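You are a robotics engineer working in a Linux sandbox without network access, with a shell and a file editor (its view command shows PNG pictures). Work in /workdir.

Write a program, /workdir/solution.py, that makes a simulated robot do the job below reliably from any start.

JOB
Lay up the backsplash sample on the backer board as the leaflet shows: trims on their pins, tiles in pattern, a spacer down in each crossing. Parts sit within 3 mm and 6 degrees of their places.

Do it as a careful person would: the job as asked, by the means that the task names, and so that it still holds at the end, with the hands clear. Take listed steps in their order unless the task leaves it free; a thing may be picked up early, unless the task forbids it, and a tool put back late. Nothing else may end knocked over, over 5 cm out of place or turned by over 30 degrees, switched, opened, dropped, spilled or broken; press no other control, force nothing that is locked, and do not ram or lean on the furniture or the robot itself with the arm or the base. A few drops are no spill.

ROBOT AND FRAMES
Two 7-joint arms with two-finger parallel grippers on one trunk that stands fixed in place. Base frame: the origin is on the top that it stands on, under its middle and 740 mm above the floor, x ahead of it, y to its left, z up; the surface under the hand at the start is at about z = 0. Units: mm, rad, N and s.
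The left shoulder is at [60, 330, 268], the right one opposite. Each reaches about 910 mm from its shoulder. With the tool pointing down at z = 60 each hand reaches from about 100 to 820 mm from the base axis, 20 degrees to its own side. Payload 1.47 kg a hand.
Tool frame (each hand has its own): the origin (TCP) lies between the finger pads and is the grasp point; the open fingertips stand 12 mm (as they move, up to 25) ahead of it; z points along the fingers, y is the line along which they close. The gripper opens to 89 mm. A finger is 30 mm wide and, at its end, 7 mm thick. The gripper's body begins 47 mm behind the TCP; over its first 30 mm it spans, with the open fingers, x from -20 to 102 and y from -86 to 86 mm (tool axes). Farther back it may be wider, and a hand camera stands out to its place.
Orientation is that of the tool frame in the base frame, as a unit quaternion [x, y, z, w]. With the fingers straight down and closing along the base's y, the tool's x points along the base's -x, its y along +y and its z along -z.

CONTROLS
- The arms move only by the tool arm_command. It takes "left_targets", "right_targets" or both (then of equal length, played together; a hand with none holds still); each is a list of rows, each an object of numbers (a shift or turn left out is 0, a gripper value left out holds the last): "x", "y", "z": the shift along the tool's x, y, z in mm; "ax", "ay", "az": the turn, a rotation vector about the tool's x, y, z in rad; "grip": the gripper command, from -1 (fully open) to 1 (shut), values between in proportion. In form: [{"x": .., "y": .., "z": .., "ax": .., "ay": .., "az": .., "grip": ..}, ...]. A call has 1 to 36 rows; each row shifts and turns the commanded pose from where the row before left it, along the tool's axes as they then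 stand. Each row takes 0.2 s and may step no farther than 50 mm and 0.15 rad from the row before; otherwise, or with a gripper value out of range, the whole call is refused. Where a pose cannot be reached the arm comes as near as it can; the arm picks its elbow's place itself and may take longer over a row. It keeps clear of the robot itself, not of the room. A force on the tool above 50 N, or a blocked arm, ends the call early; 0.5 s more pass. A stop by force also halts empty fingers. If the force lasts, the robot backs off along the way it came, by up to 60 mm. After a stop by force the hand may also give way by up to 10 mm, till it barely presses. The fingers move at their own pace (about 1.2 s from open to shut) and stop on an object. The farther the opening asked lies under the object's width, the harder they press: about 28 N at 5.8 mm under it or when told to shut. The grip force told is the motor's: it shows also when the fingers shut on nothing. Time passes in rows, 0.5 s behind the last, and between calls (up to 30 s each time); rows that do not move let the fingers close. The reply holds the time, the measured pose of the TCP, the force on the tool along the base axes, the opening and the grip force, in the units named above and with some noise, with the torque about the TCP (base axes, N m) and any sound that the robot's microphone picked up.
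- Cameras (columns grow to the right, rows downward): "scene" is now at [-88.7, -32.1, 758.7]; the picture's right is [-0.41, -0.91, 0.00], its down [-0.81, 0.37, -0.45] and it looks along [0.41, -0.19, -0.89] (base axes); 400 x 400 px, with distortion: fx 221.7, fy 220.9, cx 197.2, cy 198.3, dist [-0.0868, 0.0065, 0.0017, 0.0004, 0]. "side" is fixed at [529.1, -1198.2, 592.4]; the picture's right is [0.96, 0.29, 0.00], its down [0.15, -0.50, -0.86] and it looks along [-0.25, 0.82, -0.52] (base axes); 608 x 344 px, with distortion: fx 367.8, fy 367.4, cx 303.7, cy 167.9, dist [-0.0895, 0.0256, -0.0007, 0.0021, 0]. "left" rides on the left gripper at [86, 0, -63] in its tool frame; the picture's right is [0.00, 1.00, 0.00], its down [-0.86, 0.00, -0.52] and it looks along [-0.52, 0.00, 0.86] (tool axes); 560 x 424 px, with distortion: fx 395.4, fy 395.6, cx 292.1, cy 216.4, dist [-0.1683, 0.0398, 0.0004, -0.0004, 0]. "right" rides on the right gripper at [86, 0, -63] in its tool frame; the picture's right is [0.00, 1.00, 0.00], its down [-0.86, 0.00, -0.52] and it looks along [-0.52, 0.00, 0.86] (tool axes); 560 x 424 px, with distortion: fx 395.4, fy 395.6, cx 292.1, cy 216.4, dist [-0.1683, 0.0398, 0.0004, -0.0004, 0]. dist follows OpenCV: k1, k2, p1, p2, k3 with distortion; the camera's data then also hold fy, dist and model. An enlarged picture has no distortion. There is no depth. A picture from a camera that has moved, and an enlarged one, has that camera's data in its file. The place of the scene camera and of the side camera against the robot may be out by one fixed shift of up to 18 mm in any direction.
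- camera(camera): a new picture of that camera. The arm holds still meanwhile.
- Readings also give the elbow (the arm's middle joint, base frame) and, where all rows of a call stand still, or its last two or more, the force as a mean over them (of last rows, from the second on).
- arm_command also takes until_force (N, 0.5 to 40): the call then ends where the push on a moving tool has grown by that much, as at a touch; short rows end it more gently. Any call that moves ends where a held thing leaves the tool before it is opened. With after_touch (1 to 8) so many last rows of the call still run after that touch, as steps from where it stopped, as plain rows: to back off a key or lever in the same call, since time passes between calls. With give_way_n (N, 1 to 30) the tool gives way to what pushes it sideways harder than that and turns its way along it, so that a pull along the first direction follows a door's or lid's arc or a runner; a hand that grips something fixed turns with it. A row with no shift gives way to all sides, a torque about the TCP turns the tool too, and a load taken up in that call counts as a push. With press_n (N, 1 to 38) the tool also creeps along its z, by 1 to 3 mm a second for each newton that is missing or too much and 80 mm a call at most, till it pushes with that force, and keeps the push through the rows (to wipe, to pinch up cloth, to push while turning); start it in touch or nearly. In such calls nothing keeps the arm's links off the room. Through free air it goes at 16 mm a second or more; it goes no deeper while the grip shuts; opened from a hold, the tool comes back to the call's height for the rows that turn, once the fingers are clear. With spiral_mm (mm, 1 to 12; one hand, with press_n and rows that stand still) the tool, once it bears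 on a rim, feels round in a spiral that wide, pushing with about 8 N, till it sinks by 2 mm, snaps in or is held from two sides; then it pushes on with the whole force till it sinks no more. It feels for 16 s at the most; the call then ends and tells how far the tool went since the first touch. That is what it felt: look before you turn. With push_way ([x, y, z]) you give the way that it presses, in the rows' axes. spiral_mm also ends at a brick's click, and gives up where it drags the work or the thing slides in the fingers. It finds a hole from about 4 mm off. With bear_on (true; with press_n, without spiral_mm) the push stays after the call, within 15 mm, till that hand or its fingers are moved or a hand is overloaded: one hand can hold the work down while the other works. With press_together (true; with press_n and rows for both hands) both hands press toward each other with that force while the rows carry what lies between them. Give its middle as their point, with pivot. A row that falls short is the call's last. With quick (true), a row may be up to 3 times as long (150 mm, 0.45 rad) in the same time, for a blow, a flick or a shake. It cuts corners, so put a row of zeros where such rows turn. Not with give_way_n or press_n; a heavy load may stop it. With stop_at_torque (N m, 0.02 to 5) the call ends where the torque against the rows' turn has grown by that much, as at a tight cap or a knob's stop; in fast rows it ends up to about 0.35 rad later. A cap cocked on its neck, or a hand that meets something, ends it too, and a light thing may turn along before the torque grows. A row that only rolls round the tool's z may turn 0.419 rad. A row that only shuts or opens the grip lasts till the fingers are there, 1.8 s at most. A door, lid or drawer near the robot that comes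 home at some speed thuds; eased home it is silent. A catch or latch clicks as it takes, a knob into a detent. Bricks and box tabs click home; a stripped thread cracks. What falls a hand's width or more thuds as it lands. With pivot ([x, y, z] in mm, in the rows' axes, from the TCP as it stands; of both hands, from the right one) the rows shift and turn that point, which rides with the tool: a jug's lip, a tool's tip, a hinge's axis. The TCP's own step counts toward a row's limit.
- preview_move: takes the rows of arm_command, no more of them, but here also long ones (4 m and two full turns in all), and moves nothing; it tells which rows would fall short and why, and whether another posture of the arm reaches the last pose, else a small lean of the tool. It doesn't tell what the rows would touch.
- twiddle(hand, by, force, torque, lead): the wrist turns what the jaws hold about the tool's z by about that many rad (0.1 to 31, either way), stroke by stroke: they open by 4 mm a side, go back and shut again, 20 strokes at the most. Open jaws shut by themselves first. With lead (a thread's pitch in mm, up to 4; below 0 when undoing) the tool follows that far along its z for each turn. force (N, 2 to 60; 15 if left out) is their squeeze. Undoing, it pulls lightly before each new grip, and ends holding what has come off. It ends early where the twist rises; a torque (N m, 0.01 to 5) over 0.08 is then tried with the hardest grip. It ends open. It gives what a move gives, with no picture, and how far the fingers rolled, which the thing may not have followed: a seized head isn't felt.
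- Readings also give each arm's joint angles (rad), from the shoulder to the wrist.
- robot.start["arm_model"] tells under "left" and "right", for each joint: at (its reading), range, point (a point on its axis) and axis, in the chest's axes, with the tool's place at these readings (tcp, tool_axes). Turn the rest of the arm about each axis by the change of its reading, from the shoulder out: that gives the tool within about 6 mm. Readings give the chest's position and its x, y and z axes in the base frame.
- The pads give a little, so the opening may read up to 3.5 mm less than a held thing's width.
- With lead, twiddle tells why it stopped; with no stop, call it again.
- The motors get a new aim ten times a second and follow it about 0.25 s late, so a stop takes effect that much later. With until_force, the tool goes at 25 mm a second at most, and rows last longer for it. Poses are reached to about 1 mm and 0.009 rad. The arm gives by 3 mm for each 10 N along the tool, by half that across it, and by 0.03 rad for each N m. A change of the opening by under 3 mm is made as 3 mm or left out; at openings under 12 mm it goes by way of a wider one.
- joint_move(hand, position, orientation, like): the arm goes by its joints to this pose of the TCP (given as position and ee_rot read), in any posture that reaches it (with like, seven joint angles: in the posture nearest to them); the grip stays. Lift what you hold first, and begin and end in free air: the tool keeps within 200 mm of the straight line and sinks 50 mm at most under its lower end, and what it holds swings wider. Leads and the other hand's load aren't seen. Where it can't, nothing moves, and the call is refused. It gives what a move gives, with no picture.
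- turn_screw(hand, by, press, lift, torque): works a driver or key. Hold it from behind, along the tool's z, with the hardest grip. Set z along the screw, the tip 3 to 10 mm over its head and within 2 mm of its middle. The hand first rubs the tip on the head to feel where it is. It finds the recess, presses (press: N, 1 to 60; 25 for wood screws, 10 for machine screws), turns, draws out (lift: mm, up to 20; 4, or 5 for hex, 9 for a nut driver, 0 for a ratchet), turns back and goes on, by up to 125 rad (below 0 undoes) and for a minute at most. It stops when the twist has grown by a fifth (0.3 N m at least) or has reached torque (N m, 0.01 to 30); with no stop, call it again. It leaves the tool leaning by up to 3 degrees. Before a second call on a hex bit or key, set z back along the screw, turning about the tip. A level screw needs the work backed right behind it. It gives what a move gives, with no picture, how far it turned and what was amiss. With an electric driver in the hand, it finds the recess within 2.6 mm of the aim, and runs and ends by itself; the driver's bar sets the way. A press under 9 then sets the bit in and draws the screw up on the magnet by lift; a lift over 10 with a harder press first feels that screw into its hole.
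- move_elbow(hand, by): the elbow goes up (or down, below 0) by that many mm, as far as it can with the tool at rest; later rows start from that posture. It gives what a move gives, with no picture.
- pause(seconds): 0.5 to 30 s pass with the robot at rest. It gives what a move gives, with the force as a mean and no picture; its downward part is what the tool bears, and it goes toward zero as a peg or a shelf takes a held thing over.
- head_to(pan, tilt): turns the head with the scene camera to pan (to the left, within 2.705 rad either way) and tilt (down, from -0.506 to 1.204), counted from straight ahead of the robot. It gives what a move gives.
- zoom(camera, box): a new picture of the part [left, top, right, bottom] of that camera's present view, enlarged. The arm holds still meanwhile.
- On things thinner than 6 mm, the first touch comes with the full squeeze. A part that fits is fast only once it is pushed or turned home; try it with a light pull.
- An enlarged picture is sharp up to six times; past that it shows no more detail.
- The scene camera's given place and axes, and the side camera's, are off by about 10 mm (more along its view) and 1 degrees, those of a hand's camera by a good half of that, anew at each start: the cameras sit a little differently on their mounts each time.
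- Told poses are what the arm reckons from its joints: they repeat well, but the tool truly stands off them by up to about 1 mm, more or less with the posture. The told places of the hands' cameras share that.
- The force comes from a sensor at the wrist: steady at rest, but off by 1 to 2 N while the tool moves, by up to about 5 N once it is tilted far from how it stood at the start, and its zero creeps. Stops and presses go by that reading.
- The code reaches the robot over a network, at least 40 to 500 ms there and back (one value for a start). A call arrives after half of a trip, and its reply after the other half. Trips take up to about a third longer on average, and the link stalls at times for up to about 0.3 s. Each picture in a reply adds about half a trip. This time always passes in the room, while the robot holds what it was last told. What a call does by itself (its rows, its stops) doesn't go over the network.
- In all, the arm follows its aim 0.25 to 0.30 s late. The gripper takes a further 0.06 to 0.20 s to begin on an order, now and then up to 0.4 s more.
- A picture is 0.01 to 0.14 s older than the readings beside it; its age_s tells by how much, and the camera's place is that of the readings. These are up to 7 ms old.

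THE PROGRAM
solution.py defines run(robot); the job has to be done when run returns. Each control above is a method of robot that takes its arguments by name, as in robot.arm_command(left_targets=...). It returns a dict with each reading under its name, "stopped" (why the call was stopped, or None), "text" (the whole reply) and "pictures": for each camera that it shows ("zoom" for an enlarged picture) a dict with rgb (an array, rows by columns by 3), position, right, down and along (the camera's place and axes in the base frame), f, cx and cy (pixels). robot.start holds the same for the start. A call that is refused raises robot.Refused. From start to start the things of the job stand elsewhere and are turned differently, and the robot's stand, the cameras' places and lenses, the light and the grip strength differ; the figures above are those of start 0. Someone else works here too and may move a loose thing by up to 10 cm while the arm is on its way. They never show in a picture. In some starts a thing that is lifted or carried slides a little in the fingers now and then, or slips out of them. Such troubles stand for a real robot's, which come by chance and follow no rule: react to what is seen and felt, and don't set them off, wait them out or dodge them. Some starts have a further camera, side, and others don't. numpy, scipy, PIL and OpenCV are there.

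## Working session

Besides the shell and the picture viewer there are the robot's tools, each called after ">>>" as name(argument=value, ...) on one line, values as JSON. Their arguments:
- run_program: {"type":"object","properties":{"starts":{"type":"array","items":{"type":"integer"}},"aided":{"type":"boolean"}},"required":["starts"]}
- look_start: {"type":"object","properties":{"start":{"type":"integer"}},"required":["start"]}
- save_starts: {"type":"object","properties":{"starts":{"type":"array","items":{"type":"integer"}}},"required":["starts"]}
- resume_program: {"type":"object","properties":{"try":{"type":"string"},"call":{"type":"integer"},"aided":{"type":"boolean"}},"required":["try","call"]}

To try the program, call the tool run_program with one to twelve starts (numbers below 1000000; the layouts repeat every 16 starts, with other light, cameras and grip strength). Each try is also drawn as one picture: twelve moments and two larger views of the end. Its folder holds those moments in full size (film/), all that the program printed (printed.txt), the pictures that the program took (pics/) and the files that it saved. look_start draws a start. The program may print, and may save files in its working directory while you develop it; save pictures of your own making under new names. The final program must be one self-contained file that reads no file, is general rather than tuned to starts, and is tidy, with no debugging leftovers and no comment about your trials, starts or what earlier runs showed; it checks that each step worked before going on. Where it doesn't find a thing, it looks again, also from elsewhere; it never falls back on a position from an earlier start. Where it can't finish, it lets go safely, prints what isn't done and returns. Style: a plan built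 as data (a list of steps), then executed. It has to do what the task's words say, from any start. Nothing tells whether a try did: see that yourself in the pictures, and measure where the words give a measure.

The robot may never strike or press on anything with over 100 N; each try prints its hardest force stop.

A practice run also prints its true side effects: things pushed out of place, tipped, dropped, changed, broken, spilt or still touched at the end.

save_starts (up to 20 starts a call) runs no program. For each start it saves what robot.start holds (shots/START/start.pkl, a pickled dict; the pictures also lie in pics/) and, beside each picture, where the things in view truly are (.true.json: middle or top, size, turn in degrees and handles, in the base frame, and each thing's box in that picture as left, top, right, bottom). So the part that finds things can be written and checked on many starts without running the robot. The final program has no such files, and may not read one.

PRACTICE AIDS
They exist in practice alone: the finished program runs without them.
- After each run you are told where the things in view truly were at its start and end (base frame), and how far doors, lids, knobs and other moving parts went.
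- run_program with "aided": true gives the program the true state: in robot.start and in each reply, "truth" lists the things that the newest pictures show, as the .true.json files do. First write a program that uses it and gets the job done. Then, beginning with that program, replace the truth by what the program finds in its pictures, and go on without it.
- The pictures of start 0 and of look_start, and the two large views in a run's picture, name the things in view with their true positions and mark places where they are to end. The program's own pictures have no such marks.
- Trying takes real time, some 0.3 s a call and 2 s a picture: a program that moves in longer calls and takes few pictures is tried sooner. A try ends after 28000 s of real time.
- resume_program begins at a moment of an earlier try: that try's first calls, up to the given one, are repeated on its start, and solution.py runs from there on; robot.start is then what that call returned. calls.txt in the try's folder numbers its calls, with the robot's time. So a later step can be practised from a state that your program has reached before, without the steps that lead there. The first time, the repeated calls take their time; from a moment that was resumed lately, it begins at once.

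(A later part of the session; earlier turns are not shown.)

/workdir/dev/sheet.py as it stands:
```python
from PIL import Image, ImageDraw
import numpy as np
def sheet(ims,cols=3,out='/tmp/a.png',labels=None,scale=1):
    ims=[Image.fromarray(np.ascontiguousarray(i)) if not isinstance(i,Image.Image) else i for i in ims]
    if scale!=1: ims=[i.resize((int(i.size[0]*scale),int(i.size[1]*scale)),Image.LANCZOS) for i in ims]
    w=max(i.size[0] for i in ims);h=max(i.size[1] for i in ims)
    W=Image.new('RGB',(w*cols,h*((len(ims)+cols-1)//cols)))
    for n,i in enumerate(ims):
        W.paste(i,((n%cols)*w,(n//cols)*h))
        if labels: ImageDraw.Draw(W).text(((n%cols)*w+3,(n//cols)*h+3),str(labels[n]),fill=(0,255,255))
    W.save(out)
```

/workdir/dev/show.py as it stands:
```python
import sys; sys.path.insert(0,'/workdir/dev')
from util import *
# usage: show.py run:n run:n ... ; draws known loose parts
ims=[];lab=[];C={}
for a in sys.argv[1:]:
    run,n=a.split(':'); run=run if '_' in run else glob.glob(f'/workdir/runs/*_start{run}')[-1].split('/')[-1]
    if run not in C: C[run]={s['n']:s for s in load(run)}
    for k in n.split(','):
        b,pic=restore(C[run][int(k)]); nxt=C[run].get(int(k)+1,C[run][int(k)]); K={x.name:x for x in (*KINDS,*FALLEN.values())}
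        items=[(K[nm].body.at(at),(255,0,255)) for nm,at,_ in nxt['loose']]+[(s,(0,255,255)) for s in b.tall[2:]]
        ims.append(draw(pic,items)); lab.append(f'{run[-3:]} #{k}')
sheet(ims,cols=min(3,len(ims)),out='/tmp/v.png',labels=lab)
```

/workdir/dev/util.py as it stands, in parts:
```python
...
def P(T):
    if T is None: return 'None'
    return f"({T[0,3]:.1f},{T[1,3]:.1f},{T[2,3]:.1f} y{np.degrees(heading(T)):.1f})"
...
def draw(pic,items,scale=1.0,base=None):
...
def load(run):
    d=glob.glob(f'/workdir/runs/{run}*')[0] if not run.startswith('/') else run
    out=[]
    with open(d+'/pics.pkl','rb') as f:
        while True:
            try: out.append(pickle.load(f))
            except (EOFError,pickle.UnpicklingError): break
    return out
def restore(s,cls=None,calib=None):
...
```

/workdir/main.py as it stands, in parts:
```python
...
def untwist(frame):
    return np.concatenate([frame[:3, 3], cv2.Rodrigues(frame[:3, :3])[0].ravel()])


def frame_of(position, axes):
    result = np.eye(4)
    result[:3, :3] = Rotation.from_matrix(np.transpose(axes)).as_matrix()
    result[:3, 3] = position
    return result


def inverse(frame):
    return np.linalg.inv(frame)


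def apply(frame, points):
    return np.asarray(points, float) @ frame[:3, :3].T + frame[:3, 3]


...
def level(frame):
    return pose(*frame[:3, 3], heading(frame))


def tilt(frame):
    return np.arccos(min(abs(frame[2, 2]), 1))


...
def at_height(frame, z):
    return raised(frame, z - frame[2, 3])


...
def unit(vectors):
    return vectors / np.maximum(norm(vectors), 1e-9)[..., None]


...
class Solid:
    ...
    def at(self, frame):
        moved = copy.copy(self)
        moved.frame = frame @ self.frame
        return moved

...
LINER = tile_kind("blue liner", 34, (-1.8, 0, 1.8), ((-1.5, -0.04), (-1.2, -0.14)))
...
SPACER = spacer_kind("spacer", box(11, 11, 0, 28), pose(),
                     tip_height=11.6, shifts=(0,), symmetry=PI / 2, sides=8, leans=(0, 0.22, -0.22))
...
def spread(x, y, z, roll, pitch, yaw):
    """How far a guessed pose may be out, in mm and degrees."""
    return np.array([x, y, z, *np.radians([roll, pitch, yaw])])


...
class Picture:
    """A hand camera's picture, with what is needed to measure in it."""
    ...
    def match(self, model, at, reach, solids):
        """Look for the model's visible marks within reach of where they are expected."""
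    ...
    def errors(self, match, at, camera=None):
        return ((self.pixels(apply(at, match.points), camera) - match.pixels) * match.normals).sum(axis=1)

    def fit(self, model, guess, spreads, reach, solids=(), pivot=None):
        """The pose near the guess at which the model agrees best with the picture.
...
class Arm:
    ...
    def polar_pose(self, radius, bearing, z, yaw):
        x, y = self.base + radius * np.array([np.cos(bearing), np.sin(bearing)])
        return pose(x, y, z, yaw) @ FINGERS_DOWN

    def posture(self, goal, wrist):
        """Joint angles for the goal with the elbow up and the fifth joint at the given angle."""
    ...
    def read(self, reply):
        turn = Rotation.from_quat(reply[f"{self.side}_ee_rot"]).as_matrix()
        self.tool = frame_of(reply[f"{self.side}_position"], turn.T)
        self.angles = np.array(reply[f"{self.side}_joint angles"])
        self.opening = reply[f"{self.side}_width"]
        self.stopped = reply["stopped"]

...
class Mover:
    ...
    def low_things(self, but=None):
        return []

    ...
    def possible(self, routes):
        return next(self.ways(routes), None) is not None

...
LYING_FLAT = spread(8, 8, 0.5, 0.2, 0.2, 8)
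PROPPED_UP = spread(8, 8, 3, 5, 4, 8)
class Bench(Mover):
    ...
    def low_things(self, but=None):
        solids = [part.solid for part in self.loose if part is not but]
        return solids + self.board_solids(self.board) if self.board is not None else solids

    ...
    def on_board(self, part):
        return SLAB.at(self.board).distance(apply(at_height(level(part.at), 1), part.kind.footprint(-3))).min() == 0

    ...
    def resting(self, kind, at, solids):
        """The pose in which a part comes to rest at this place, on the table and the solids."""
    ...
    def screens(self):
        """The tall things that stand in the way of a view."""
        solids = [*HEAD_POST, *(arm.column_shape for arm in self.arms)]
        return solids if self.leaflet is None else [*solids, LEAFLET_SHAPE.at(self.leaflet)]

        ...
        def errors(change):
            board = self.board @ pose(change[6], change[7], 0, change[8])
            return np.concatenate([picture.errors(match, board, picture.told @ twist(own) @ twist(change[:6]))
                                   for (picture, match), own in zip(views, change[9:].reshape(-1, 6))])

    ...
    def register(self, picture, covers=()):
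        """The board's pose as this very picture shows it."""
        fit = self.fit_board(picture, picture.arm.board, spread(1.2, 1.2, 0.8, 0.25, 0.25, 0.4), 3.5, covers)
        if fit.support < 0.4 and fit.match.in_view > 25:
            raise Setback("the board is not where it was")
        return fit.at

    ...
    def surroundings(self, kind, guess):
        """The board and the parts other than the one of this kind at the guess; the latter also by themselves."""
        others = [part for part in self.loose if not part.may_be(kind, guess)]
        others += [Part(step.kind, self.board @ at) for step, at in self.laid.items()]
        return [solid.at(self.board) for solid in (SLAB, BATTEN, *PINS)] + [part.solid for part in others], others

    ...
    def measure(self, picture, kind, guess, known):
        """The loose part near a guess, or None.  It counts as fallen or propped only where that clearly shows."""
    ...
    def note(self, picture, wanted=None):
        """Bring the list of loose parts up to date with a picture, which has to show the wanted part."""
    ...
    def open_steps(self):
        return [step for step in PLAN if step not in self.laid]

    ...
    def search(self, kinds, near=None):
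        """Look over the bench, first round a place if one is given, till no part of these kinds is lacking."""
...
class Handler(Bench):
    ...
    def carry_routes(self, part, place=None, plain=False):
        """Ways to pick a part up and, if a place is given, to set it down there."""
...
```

```bash
cd /workdir && for r in 602 618; do grep -a -B4 "SETBACK the spacer is not" runs/040_start$r/log.txt | grep -av "   \. " | sed 's/ q \[[^]]*\]//; s/\[cpu [0-9.]*\]//' | cut -c1-150; done; grep -a -A22 "survey" runs/040_start602/log.txt | grep -a spacer; grep -a "pick_up spacer" runs/040_start602/log.txt runs/040_start618/log.txt | cut -c1-140
```

```text
[1032.7 c690] feel_down by 12.0 short 6.6 
[1037.3 c693] picture #160 left 
[1037.3 c693] SETBACK the spacer is not where it was
--
[1072.5 c710] feel_down by 12.0 short 6.5 
[1077.3 c713] picture #165 left 
[1077.3 c713] SETBACK the spacer is not where it was
--
[1112.9 c730] feel_down by 12.0 short 6.8 
[1117.7 c733] picture #170 left 
[1117.7 c733] SETBACK the spacer is not where it was
--
[1153.7 c750] feel_down by 12.0 short 6.8 
[1158.3 c753] picture #175 left 
[1158.3 c753] SETBACK the spacer is not where it was
[1186.8 c748] feel_down by 12.0 short 6.7 
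[1191.5 c751] picture #172 left 
[1191.5 c751] SETBACK the spacer is not where it was
--
[1228.0 c772] picture #178 left 
[1228.0 c772] measure ODD #178 fallen spacer (536.8,-144.8,0.0 y169.1) 
[1228.0 c772] SETBACK the spacer is not where it was
        spacer (478.4,120.1,0.0 y13.4) from 256
        spacer (477.8,28.0,0.0 y87.2) from 420
        spacer (387.8,-192.9,0.0 y15.8) from 396
        spacer (574.9,-135.3,0.0 y32.9) from 463
        spacer (510.5,472.3,0.0 y78.5) from 410
        spacer (600.2,387.4,0.0 y24.7) from 469 [cpu 10.18]
runs/040_start602/log.txt:[ 880.3 c577] pick_up spacer (480.2,121.1,0.0 y13.1) hold (0.0,0.0,36.9 y45.0) w 14.1 [cpu 0.18]
runs/040_start602/log.txt:[ 906.6 c598] pick_up spacer (478.8,29.2,0.0 y90.6) hold (0.0,0.0,36.9 y-0.0) w 14.1 [cpu 0.19]
runs/040_start602/log.txt:[ 937.1 c621] pick_up spacer (510.6,471.5,0.0 y81.0) hold (0.0,0.0,37.3 y0.0) w 14.1 [cpu 0.17]
runs/040_start602/log.txt:[ 966.0 c640] pick_up spacer (387.9,-191.6,0.0 y15.4) hold (0.0,0.0,37.1 y-0.0) w 14.1 [cpu 0.17]
runs/040_start602/log.txt:[1001.4 c667] pick_up spacer (600.5,386.4,0.0 y24.0) hold (3.9,3.9,39.2 y45.0 tilt0.0,12.6) w 14.1 [cpu 0.31]
runs/040_start602/log.txt:[1223.3 c785] pick_up spacer (518.9,-135.2,0.0 y25.7) hold (0.0,0.0,38.3 y180.0) w 14.1 [cpu 0.18]
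runs/040_start618/log.txt:[1022.3 c637] pick_up spacer (479.5,117.9,0.0 y12.2) hold (-0.0,0.0,37.4 y45.0) w 14.1 [cpu 0.19]
runs/040_start618/log.txt:[1055.5 c661] pick_up spacer (478.0,26.4,0.0 y-0.7) hold (0.0,0.0,37.6 y90.0) w 14.1 [cpu 0.21]
runs/040_start618/log.txt:[1087.0 c684] pick_up spacer (509.8,468.1,0.0 y80.3) hold (0.0,-0.0,37.1 y0.0) w 14.1 [cpu 0.18]
runs/040_start618/log.txt:[1116.3 c703] pick_up spacer (387.6,-194.8,0.0 y15.9) hold (0.0,0.0,37.4 y0.0) w 14.1 [cpu 0.19]
runs/040_start618/log.txt:[1155.1 c728] pick_up spacer (599.4,383.4,0.0 y24.4) hold (3.9,3.9,39.2 y45.0 tilt0.0,12.6) w 14.1 [cpu 0.18]
runs/040_start618/log.txt:[1298.0 c807] pick_up spacer (503.1,-174.3,0.0 y79.6) hold (0.0,0.0,36.8 y0.0) w 14.1 [cpu 0.17]
```

```bash
cd /workdir && V=1 W=190 dev/L 040_start602 1018 1040 | sed 's/ q \[[^]]*\]//; s/\[cpu [0-9.]*\]//' | head -30;  V=1 W=190 dev/L 040_start602 1185 1226 | sed 's/ q \[[^]]*\]//; s/\[cpu [0-9.]*\]//' | grep -a "drag\|press\|wanted\|feel"; grep -a "\] drag spacer" runs/040_start6{02,18}/log.txt | cut -c1-150; python3 dev/show.py 040_start602:159,160,161 040_start618:171,172,178
```

```text
[1018.9 c680] . arm_c l 1 (380.8,175.9,99.9 y39.2 tilt-0.4,12.7) w 17.7 F [0.5, 0.2, 0.2] 
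[1020.2 c681] . arm_c l 1 (381.0,176.0,99.8 y39.3 tilt-0.3,12.7) w 0.0 F [0.5, 0.1, 0.1] 
[1022.7 c682] . joint l 0 (330.3,200.4,370.3 y39.3) w 0.0 F [0.2, -0.2, -0.1] dq 0.02 
[1026.5 c683] . joint l 0 (575.7,-133.5,210.0 y-145.9) w 0.0 F [0.0, 0.0, -0.5] dq 0.03 
[1028.0 c684] . joint l 0 (575.9,-133.9,117.9 y-145.7 tilt0.1,19.8) w 0.0 F [0.4, 0.1, 0.2] dq 0.05 
[1028.0 c685] enter 22 routes -> left cost 2.8 (576.2,-133.5,117.5 y-146.0 tilt-0.0,20.1) (576.2,-133.5,57.5 y-146.0 tilt-0.0,20.1) (532.1,-142.4,57.5 y-146.0 tilt-0.0,20.1)
[1028.0 c686] picture #159 left
[1028.0 c686] note wanted (575.3,-134.1,0.0 y35.5) #159 green:0 white:0 blue :0 trim:0 space:1
[1029.8 c687] . arm_c l 1 (576.3,-133.0,117.8 y-144.8 tilt0.1,19.8) w 0.0 F [0.5, 0.0, 0.2] 
[1029.8 c688] enter 22 routes -> left cost 2.8 (576.1,-133.5,117.5 y-144.5 tilt-0.0,20.1) (576.1,-133.5,57.5 y-144.5 tilt-0.0,20.1) (532.0,-142.5,57.5 y-144.5 tilt-0.0,20.1)
[1029.8 c688] drag spacer [ 12.49 -43.23] (576.1,-133.5,57.5 y-144.5 tilt-0.0,20.1)
[1031.1 c689] . arm_c l 2 (576.3,-134.2,62.0 y-144.8 tilt0.1,19.8) w 0.0 F [0.4, 0.1, 0.6] 
[1032.7 c690] . arm_c l 5 (576.2,-133.8,56.1 y-144.8 tilt0.1,19.8) w 0.0 F [0.3, 0.1, 0.7] {'until_force': 3} STOP stopped in row 4 (left hand): the force on the tool changed by as much as w
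[1032.7 c690] feel_down by 12.0 short 6.6
[1036.2 c691] . arm_c l 14 (531.5,-142.8,41.1 y-144.8 tilt0.1,19.8) w 0.0 F [0.6, 0.3, 0.1] {'press_n': 4} 
[1037.3 c692] . arm_c l 2 (531.3,-142.6,117.1 y-144.4 tilt-0.0,20.0) w 0.0 F [0.6, 0.6, -0.3] 
[1037.3 c693] picture #160 left
[1037.3 c693] SETBACK the spacer is not where it was
[1192.4 c767] note wanted (585.9,-129.3,0.0 y27.0) #179 green:0 white:0 blue :0 trim:0 space:1
[1194.5 c769] drag spacer [ 10.6 -69.19] (585.4,-128.4,57.5 y-63.0 tilt0.0,20.1)
[1197.2 c771] feel_down by 12.0 short 7.5
[1201.8 c772] . arm_c r 19 (517.4,-133.6,56.5 y-63.0 tilt0.1,20.1) w 0.0 F [1.1, -0.6, 3.9] {'press_n': 4} 
[1202.9 c774] note wanted (517.6,-134.3,0.0 y26.2) #180 green:0 white:0 blue :0 trim:0 space:1
[1202.9 c774] drag_clear -> True 
[1205.6 c777] note wanted (517.6,-134.6,0.0 y27.2) #181 green:0 white:0 blue :0 trim:0 space:1
[1217.3 c782] note wanted (518.9,-135.2,0.0 y25.7) #182 green:0 white:0 blue :0 trim:0 space:1
[1221.3 c784] feel_down by 28.0 short -0.5
runs/040_start602/log.txt:[1029.8 c688] drag spacer [ 12.49 -43.23] (576.1,-133.5,57.5 y-144.5 tilt-0.0,20.1)
runs/040_start602/log.txt:[1069.6 c708] drag spacer [ 12.26 -43.3 ] (577.8,-132.9,57.5 y-145.5 tilt-0.0,20.1)
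runs/040_start602/log.txt:[1110.1 c728] drag spacer [ 23.34 -38.48] (581.1,-131.8,57.5 y-153.2 tilt0.0,20.1)
runs/040_start602/log.txt:[1150.8 c748] drag spacer [ 23.18 -38.57] (581.9,-131.6,57.5 y-153.6 tilt-0.0,20.1)
runs/040_start602/log.txt:[1194.5 c769] drag spacer [ 10.6  -69.19] (585.4,-128.4,57.5 y-63.0 tilt0.0,20.1)
runs/040_start618/log.txt:[1183.6 c746] drag spacer [ 12.38 -43.26] (575.2,-136.2,57.5 y-144.9 tilt0.0,20.1)
runs/040_start618/log.txt:[1220.2 c767] drag spacer [ 15.25 -42.34] (576.2,-135.6,57.5 y-143.0 tilt0.0,20.1)
```

View /tmp/v.png

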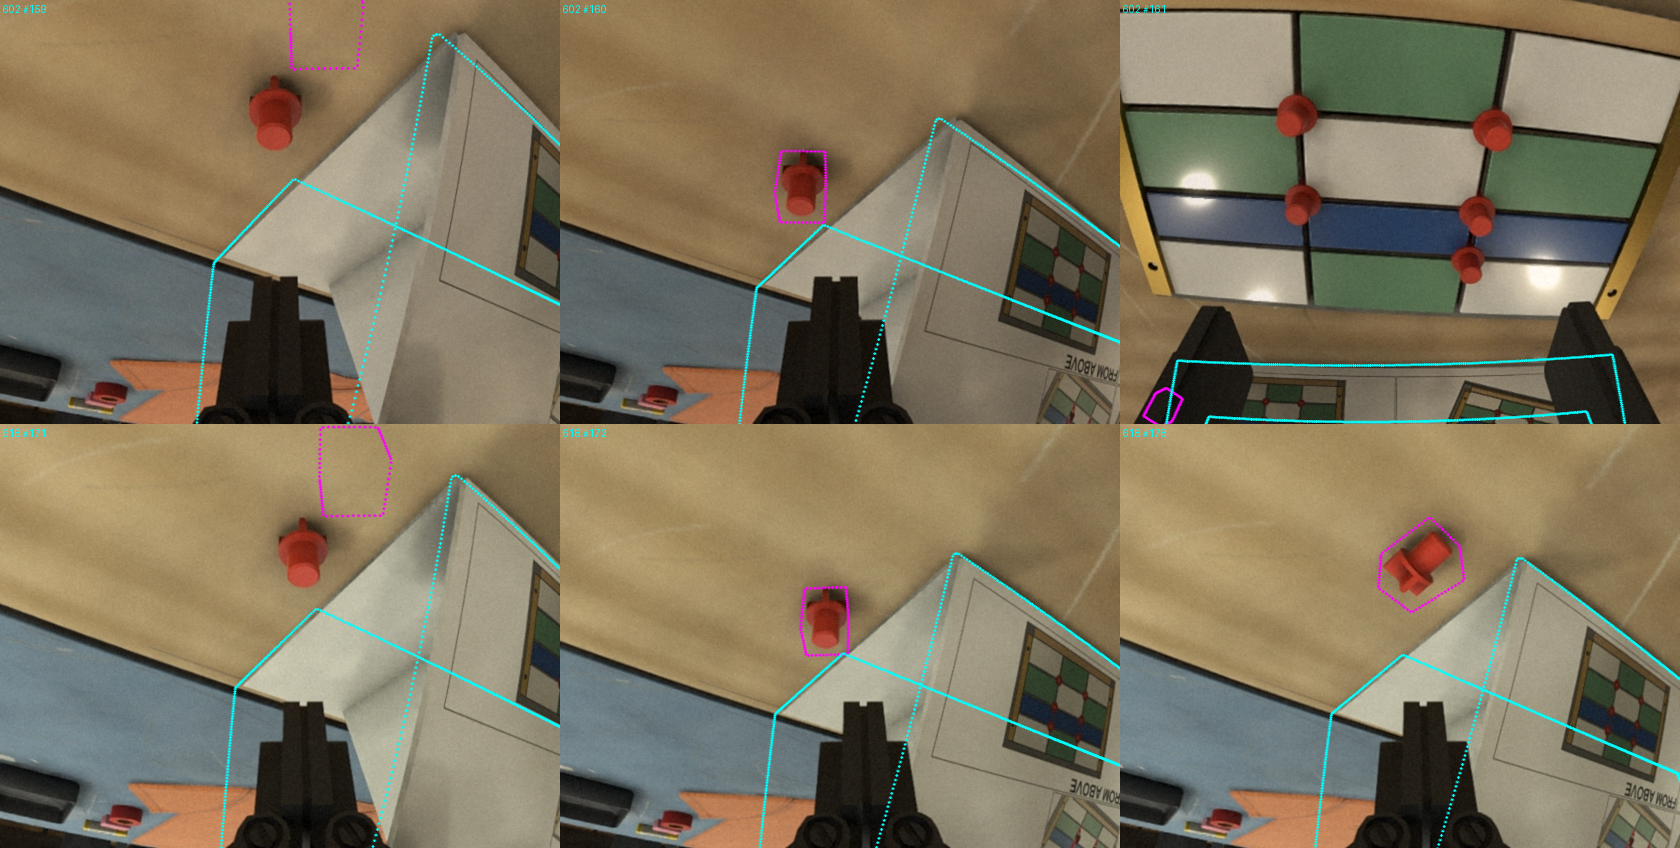

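```bash
cd /workdir && export OMP_NUM_THREADS=1 && cat > /tmp/drags.py <<'E'
import glob,re,numpy as np
for f in sorted(glob.glob('/workdir/runs/*/log.txt')):
    L=open(f,errors='ignore').read().split('\n')
    for i,l in enumerate(L):
        m=re.search(r'\] drag ((?:fallen )?spacer) \[\s*(\S+)\s+(\S+)\s*\] \((\S+),(\S+),(\S+) y(\S+?)(?: tilt(\S+),(\S+))?\)',l)
        if not m: continue
        e=re.findall(r'\((-?[\d.]+),(-?[\d.]+),',L[i-1])
        d=np.array(e[-1],float)-np.array(e[-2],float) if len(e)>=2 else np.zeros(2)
        rel=(np.degrees(np.arctan2(d[1],d[0]))-float(m[7])+180)%360-180
        nxt=next((x for x in L[i+1:] if 'SETBACK' in x or 'note wanted' in x),'')
        print(f.split('/')[-2],m[1],m[4],m[5],'len %.0f rel %.0f lean'%(np.hypot(*d),rel),m[9],'FAIL' if 'SETBACK' in nxt else 'ok')
E
python3 /tmp/drags.py | tail -50
cat > /tmp/t.py <<'E'
import sys; sys.path.insert(0,'/workdir/dev')
from util import *
S={s['n']:s for s in load('040_start602')}
b,pic=restore(S[159])
for a in b.arms:
    if a is not b.active:
        goal=a.polar_pose(400,np.sign(a.base[1])*np.radians(95),400,np.sign(a.base[1])*np.radians(95)); a.angles=a.rest=a.posture(goal,0); a.tool=a.aim=goal
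part=b.loose[0]; print(P(part.at)); step=b.open_steps()[0]
for lean in (0.22,0.28,0.35,0.42,0.5,0.6):
    SPACER.leans=(lean,-lean); t=time.time()
    print(lean,b.possible(b.carry_routes(part)),b.possible(b.carry_routes(part,b.board@step.place)),round(time.time()-t,1))
E
python3 /tmp/t.py
```

```text
017_start209 fallen spacer 301.5 -240.4 len 30 rel 19 lean None FAIL
017_start209 fallen spacer 300.0 -241.6 len 30 rel -94 lean None FAIL
021_start6 fallen spacer 409.5 -432.2 len 30 rel -0 lean None FAIL
036_start314 spacer 571.9 -135.8 len 45 rel -24 lean 20.1 FAIL
036_start314 spacer 577.6 -136.2 len 45 rel -90 lean 20.1 ok
038_start330 spacer 573.6 -134.1 len 45 rel -23 lean 20.1 FAIL
038_start330 spacer 576.1 -134.8 len 45 rel -23 lean 20.1 FAIL
040_start602 spacer 576.1 -133.5 len 45 rel -24 lean 20.1 FAIL
040_start602 spacer 577.8 -132.9 len 45 rel -23 lean 20.1 FAIL
040_start602 spacer 581.1 -131.8 len 45 rel -0 lean 20.1 FAIL
040_start602 spacer 581.9 -131.6 len 45 rel -0 lean 20.1 FAIL
040_start602 spacer 585.4 -128.4 len 70 rel -113 lean 20.1 ok
040_start618 spacer 575.2 -136.2 len 45 rel -24 lean 20.1 FAIL
040_start618 spacer 576.2 -135.6 len 45 rel -22 lean 20.1 FAIL
(575.4,-134.0,0.0 y34.0)
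0.22 False False 0.1
0.28 True False 2.4
0.35 True True 0.1
0.42 True True 0.1
0.5 True True 0.1
0.6 True True 0.1
```

```bash
cd /workdir && export OMP_NUM_THREADS=1 && cat > dev/replay.py <<'E'
"""Helpers to load a clean run's pictures with the calibration of a logged run of the same start."""
import sys; sys.path.insert(0,'/workdir/dev')
from util import *
def shot_of(run,n,arm,opening):
    f=glob.glob(f'/workdir/runs/{run}/pics/{n:03d}_*.json')[0]; j=json.load(open(f))
    shot={k:(np.array(v) if isinstance(v,list) else v) for k,v in j.items()}; shot['rgb']=cv2.imread(f[:-4]+'png')[...,::-1].copy()
    al,dn,y=shot['along'],shot['down'],shot['right']
    x=unit(-0.856*dn-0.517*al); z=unit(-0.517*dn+0.856*al)
    arm.tool=frame_of(shot['position']-86*x+63*z,[x,y,z]); arm.opening=opening
    return Picture(shot,arm)
E
cat > /tmp/t.py <<'E'
import sys; sys.path.insert(0,'/workdir/dev')
from replay import *
S=[s for s in load('040_start608') if len(s['laid'])==9 and s['side']=='right']
b,_=restore(S[0]); arm=b.active
b.loose=[p for p in b.loose if not (p.kind is LINER and p.at[0,3]>250)]
def Q(T): return P(inverse(b.board)@T)+' tilt %.1f'%np.degrees(tilt(T))
show=lambda n:print(n,[(p.kind.name,Q(p.at)) for p in b.loose if b.on_board(p)])
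for n in (458,460,462): b.note(shot_of('039_start608',n,arm,88.9)); show(n)
part=[p for p in b.loose if b.on_board(p)][0]; at0=part.at
_f=Picture.fit
def f(self,model,*a,**k):
    r=_f(self,model,*a,**k); print('   fit',Q(r.at),r.hits,r.match.in_view,r.pinning); return r
Picture.fit=f
pic=shot_of('039_start608',466,arm,46)
print(b.measure(pic,LINER,at0,True))
Picture.fit=_f
try: b.note(pic,part)
except Setback as e: print(e)
show(466)
E
python3 /tmp/t.py 2>&1 | cut -c1-220 | head -70; grep -a -n "" runs/039_start608/calls.txt | sed -n '410,450p' | tr '\n' ';' | cut -c1-1200
```

```text
458 [('blue liner', '(124.6,46.8,16.7 y158.5) tilt 8.1')]
460 [('blue liner', '(124.6,46.8,16.7 y158.5) tilt 8.1')]
462 [('blue liner', '(124.6,46.8,16.7 y158.5) tilt 8.1')]
   fit (123.7,45.4,10.8 y159.1) tilt 0.1 73 75 13
   fit (127.6,56.1,12.0 y158.2) tilt 0.0 9 74 1
   fit (123.7,45.4,11.0 y159.1) tilt 0.1 72 75 13
   fit (162.3,31.0,11.7 y159.8) tilt 0.0 35 82 1
   fit (152.3,34.6,11.4 y159.4) tilt 0.1 44 82 2
   fit (135.1,41.1,11.0 y159.3) tilt 0.1 63 77 9
   fit (123.7,45.4,10.8 y159.1) tilt 0.1 73 75 13
   fit (116.5,48.1,10.7 y159.3) tilt 0.1 61 83 0
   fit (105.4,52.3,10.6 y159.3) tilt 0.0 56 94 0
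   fit (94.0,56.7,10.8 y159.1) tilt 0.0 46 84 0
   fit (126.1,44.7,13.8 y159.2) tilt 10.9 72 79 11
   fit (126.0,44.8,13.9 y159.2) tilt 10.9 72 79 11
   fit (125.8,45.0,14.4 y159.2) tilt 11.1 74 81 12
   fit (127.7,43.9,13.1 y159.1) tilt 8.5 68 81 11
   fit (125.5,45.8,15.0 y159.3) tilt 15.4 68 79 6
   fit (118.3,45.2,20.5 y159.1) tilt 20.6 61 81 2
   fit (127.7,44.0,13.5 y159.1) tilt 8.4 66 81 11
   fit (125.9,44.8,13.9 y159.2) tilt 11.1 72 79 11
   fit (127.2,44.4,13.8 y159.1) tilt 9.3 66 82 11
   fit (126.3,44.5,13.5 y159.2) tilt 10.6 73 79 11
   fit (125.6,45.1,14.2 y159.2) tilt 11.7 70 78 11
   fit (128.5,43.5,13.0 y159.0) tilt 7.1 68 81 11
None
the blue liner is not where it was
466 []
410:410 718.4 s joint_move;411:411 718.7 s camera;412:412 721.4 s arm_command;413:413 721.7 s camera;414:414 724.7 s arm_command;415:415 727.6 s joint_move;416:416 728.0 s preview_move;417:417 728.5 s camera;418:418 731.0 s arm_command;419:419 731.4 s camera;420:420 735.5 s joint_move;421:421 735.9 s camera;422:422 738.3 s arm_command;423:423 738.7 s camera;424:424 741.7 s arm_command;425:425 744.6 s joint_move;426:426 745.0 s preview_move;427:427 745.4 s camera;428:428 747.8 s arm_command;429:429 748.2 s camera;430:430 752.4 s joint_move;431:431 752.9 s camera;432:432 755.3 s arm_command;433:433 755.7 s camera;434:434 759.0 s arm_command;435:435 761.8 s joint_move;436:436 762.2 s preview_move;437:437 762.6 s camera;438:438 765.1 s arm_command;439:439 765.6 s camera;440:440 769.7 s joint_move;441:441 770.1 s camera;442:442 772.5 s arm_command;443:443 772.9 s camera;444:444 776.3 s arm_command;445:445 779.2 s joint_move;446:446 779.6 s preview_move;447:447 780.0 s camera;448:448 782.0 s arm_command;449:449 782.4 s preview_move;450:450 783.7 s arm_command;
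```

```bash
cd /workdir && export OMP_NUM_THREADS=1 && cat > /tmp/t.py <<'E'
import sys; sys.path.insert(0,'/workdir/dev')
from replay import *
S=[s for s in load('040_start608') if len(s['laid'])==9 and s['side']=='right']
b,_=restore(S[0]); arm=b.active
b.loose=[p for p in b.loose if not (p.kind is LINER and p.at[0,3]>250)]
def Q(T): return P(inverse(b.board)@T)+' rp '+str(np.degrees(untwist(inverse(level(T))@T)[3:5]).round(1))
for n in (458,460,462): b.note(shot_of('039_start608',n,arm,88.9))
part=[p for p in b.loose if b.on_board(p)][0]; at0=part.at; print(Q(at0), Q(b.resting(LINER,at0,b.low_things(part))))
ims=[]
for n in (466,497):
    pic=shot_of('039_start608',n,arm,46)
    reg=b.register(pic); print('board',untwist(inverse(arm.board)@reg)*(1,1,1,57,57,57), 'eye',apply(inverse(b.board),pic.eye))
    solids=b.screens()+b.surroundings(LINER,at0)[0]
    fits=[pic.fit(LINER.model,g,sp,7,solids) for g,sp in ((at0,PROPPED_UP),(at_height(level(at0),12),LYING_FLAT),(b.resting(LINER,at0,b.low_things(part)),spread(8,8,0.3,0.3,0.3,8)))]
    for f in fits:
        print(n,Q(f.at),f.hits,f.match.in_view,np.sqrt(np.mean(np.minimum(pic.errors(f.match,f.at)**2,9))).round(2))
        im=draw(pic,[(f,(255,0,255))],scale=2)[30:680,380:840]; ims.append(im)
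sheet(ims,cols=3,out='/tmp/v.png',labels=['propped','flat','resting']*2)
E
python3 /tmp/t.py 2>&1 | cut -c1-220
```

```text
(124.6,46.8,16.7 y158.5) rp [-0.8  8.1] (124.6,46.8,18.8 y158.5) rp [0.  7.7]
board [-0.32 -0.6  -0.21 -0.   -0.08 -0.07] eye [ 39.95  78.42 178.35]
466 (126.1,44.7,13.8 y159.2) rp [-3.  10.5] 72 79 0.78
466 (123.7,45.4,10.7 y159.1) rp [-0.   0.1] 73 75 0.62
466 (123.9,45.6,18.2 y158.9) rp [-0.   7.6] 79 94 0.97
board [ 0.42 -0.45  0.86 -0.17  0.2   0.04] eye [210.07  14.48 177.64]
497 (123.2,46.8,18.0 y159.1) rp [-2.9  6.3] 95 96 0.35
497 (122.5,46.2,12.7 y158.4) rp [-0.  0.] 67 74 0.67
497 (123.5,46.3,18.6 y159.1) rp [-0.1  7.1] 92 96 0.6
```

View /tmp/v.png

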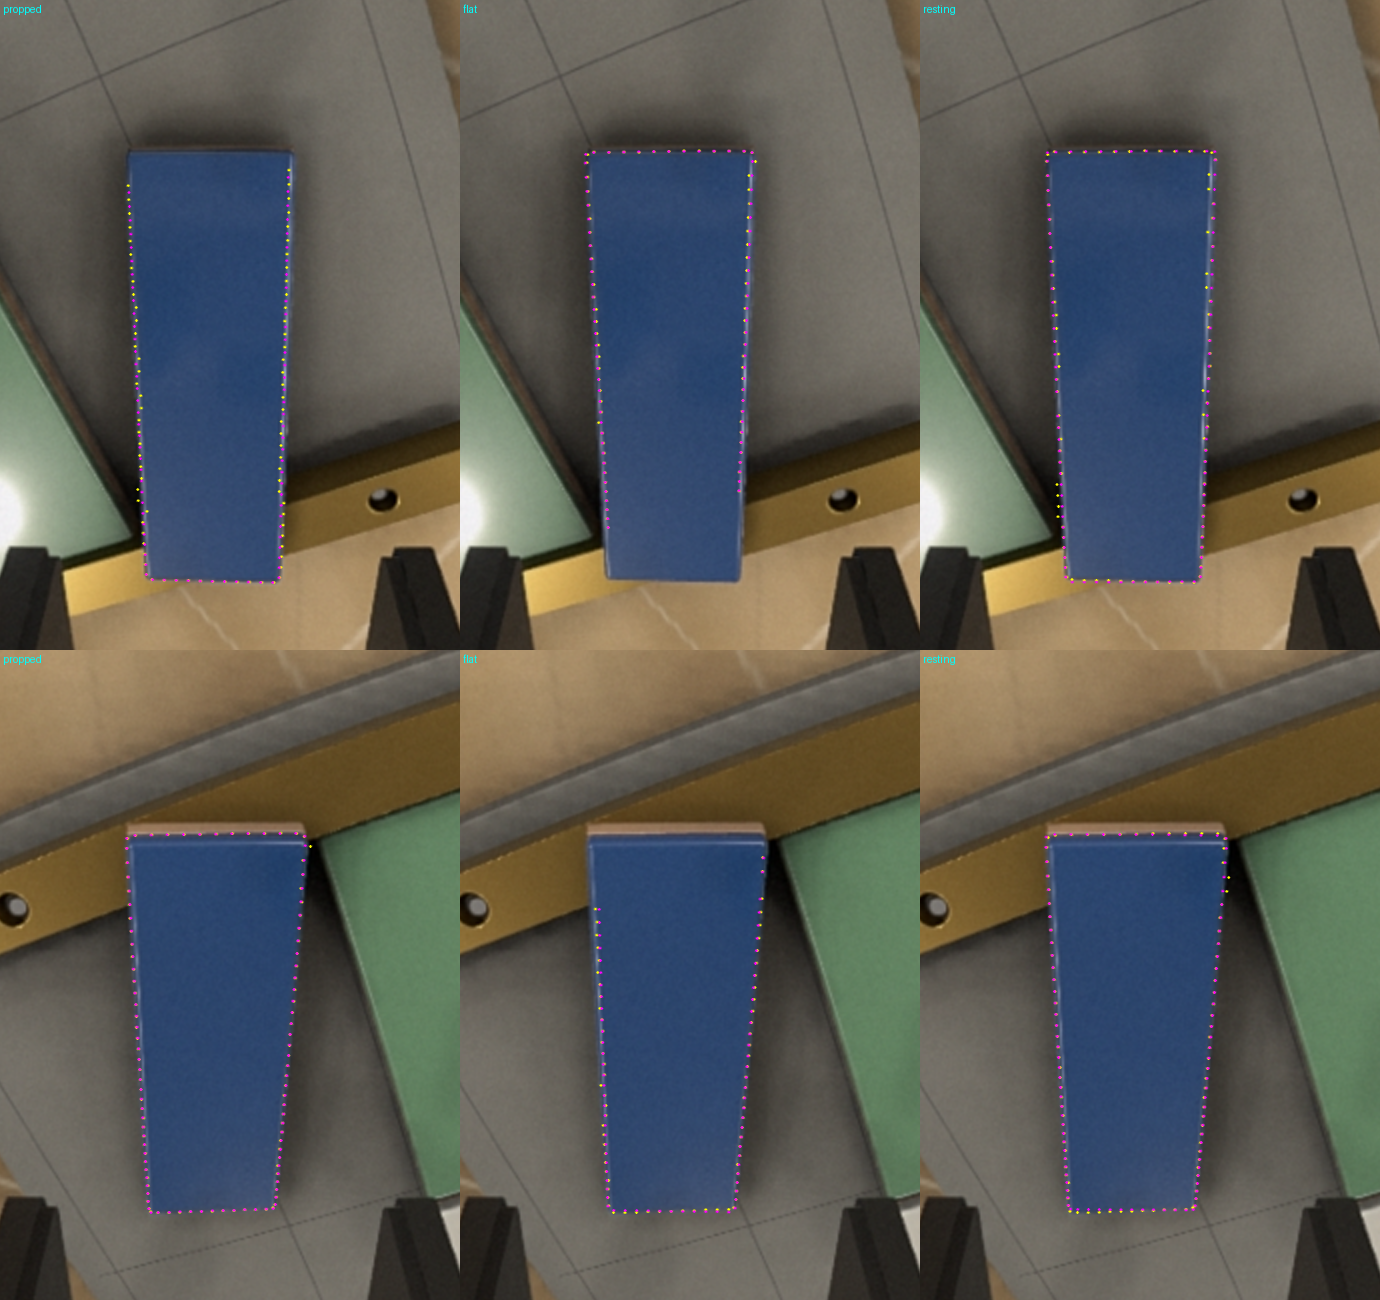

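```bash
cd /workdir && for a in "602 104" "613 136" "613 199" "615 124" "608 431" "618 928"; do set -- $a; echo "== $1"; V=1 W=170 dev/L 040_start$1 $(($2-7)) $(($2+1)) | sed 's/ q \[[^]]*\]//; s/\[cpu [0-9.]*\]//' | grep -a "picture\|SETB\|wanted\|feel\|w [0-9.]* F.*until\|ODD" | tail -6; done;  V=1 W=170 dev/L 040_start618 888 930 | sed 's/ q \[[^]]*\]//; s/\[cpu [0-9.]*\]//' | grep -av fit_board | tail -12
```

```text
== 602
[ 100.6 c54] picture #18 right
[ 100.6 c54] note wanted (431.7,-386.5,0.0 y13.0) #18 green:4 white:5 blue :3 trim:2 space:6
[ 104.3 c58] picture #19 right
[ 104.3 c58] SETBACK the trim is not where it was
== 613
[ 131.7 c61] . arm_c l 5 (-3.9,173.2,39.5 y40.9 tilt-0.2,-20.0) w 0.0 F [-0.1, -1.1, 2.2] {'until_force': 3} STOP stopped in row 4 (left hand): the force on the tool chan
[ 131.7 c61] feel_down by 12.0 short 6.0
[ 136.2 c64] picture #19 left
[ 136.2 c64] SETBACK the trim is not where it was
== 613
[ 194.2 c107] . arm_c l 5 (6.2,165.4,39.6 y-60.0 tilt-0.1,19.9) w 0.0 F [2.2, 0.6, 7.1] {'until_force': 3} STOP stopped in row 4 (left hand): the force on the tool change
[ 194.2 c107] feel_down by 12.0 short 6.1
[ 199.4 c110] picture #28 left
[ 199.4 c110] SETBACK the trim is not where it was
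== 615
[ 120.4 c53] picture #17 right
[ 120.4 c53] note wanted (190.5,-825.2,0.0 y22.9) #17 green:4 white:5 blue :3 trim:2 space:6
[ 124.2 c57] picture #18 right
[ 124.2 c57] SETBACK the trim is not where it was
== 608
[ 428.0 c240] picture #55 right
[ 428.0 c240] note wanted (504.8,4.8,0.0 y41.3) #55 green:2 white:3 blue :3 trim:0 space:6
[ 431.9 c244] picture #56 right
[ 431.9 c244] SETBACK the green tile is not where it was
== 618
[ 924.5 c577] . arm_c l 10 (322.4,256.8,51.8 y84.8 tilt6.8,-1.1) w 61.4 F [0.0, 0.5, -0.1] {'until_force': 5} 
[ 924.5 c577] feel_down by 28.0 short 0.1
[ 928.4 c579] SETBACK the fingers did not close on the green tile
[ 918.2 c573] enter 32 routes -> left cost 0.6 (317.9,258.1,125.3 y84.3) (321.1,257.3,51.7 y84.3 tilt7.0,-1.0) (317.9,258.1,71.6 y84.3) (403.9,109.0,71.6 y85.1) (403.9,10
[ 919.8 c574] . arm_c l 2 (321.4,257.5,79.8 y84.4 tilt6.9,-1.1) w 61.4 F [0.4, 0.5, -0.1] 
[ 919.8 c575] picture #133 left
[ 919.8 c575] measure ODD #133 green tile (318.9,257.5,23.0 y85.1 tilt3.9,-1.2)
[ 919.8 c575] note wanted (318.9,257.5,23.0 y85.1 tilt3.9,-1.2) #133 green:1 white:0 blue :0 trim:0 space:6
[ 921.7 c576] . arm_c l 1 (322.2,256.7,79.2 y84.9 tilt6.8,-1.1) w 61.4 F [0.0, 0.7, 0.0] 
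[ 924.5 c577] . arm_c l 10 (322.4,256.8,51.8 y84.8 tilt6.8,-1.1) w 61.4 F [0.0, 0.5, -0.1] {'until_force': 5} 
[ 924.5 c577] feel_down by 28.0 short 0.1
[ 927.0 c578] . arm_c l 1 (323.8,256.4,53.6 y84.9 tilt7.3,-1.0) w 42.9 F [0.5, 0.6, 1.2] STOP stopped in row 1 (left hand): the held thing left the tool; the commanded po
[ 928.4 c579] . arm_c l 1 (323.6,256.4,53.5 y84.9 tilt7.3,-1.0) w 61.4 F [0.2, 0.8, -0.2] 
[ 928.4 c579] SETBACK the fingers did not close on the green tile
[ 929.6 c580] . arm_c l 2 (323.1,256.8,102.2 y84.9 tilt7.0,-1.0) w 61.4 F [0.5, 0.7, -0.3] 
```

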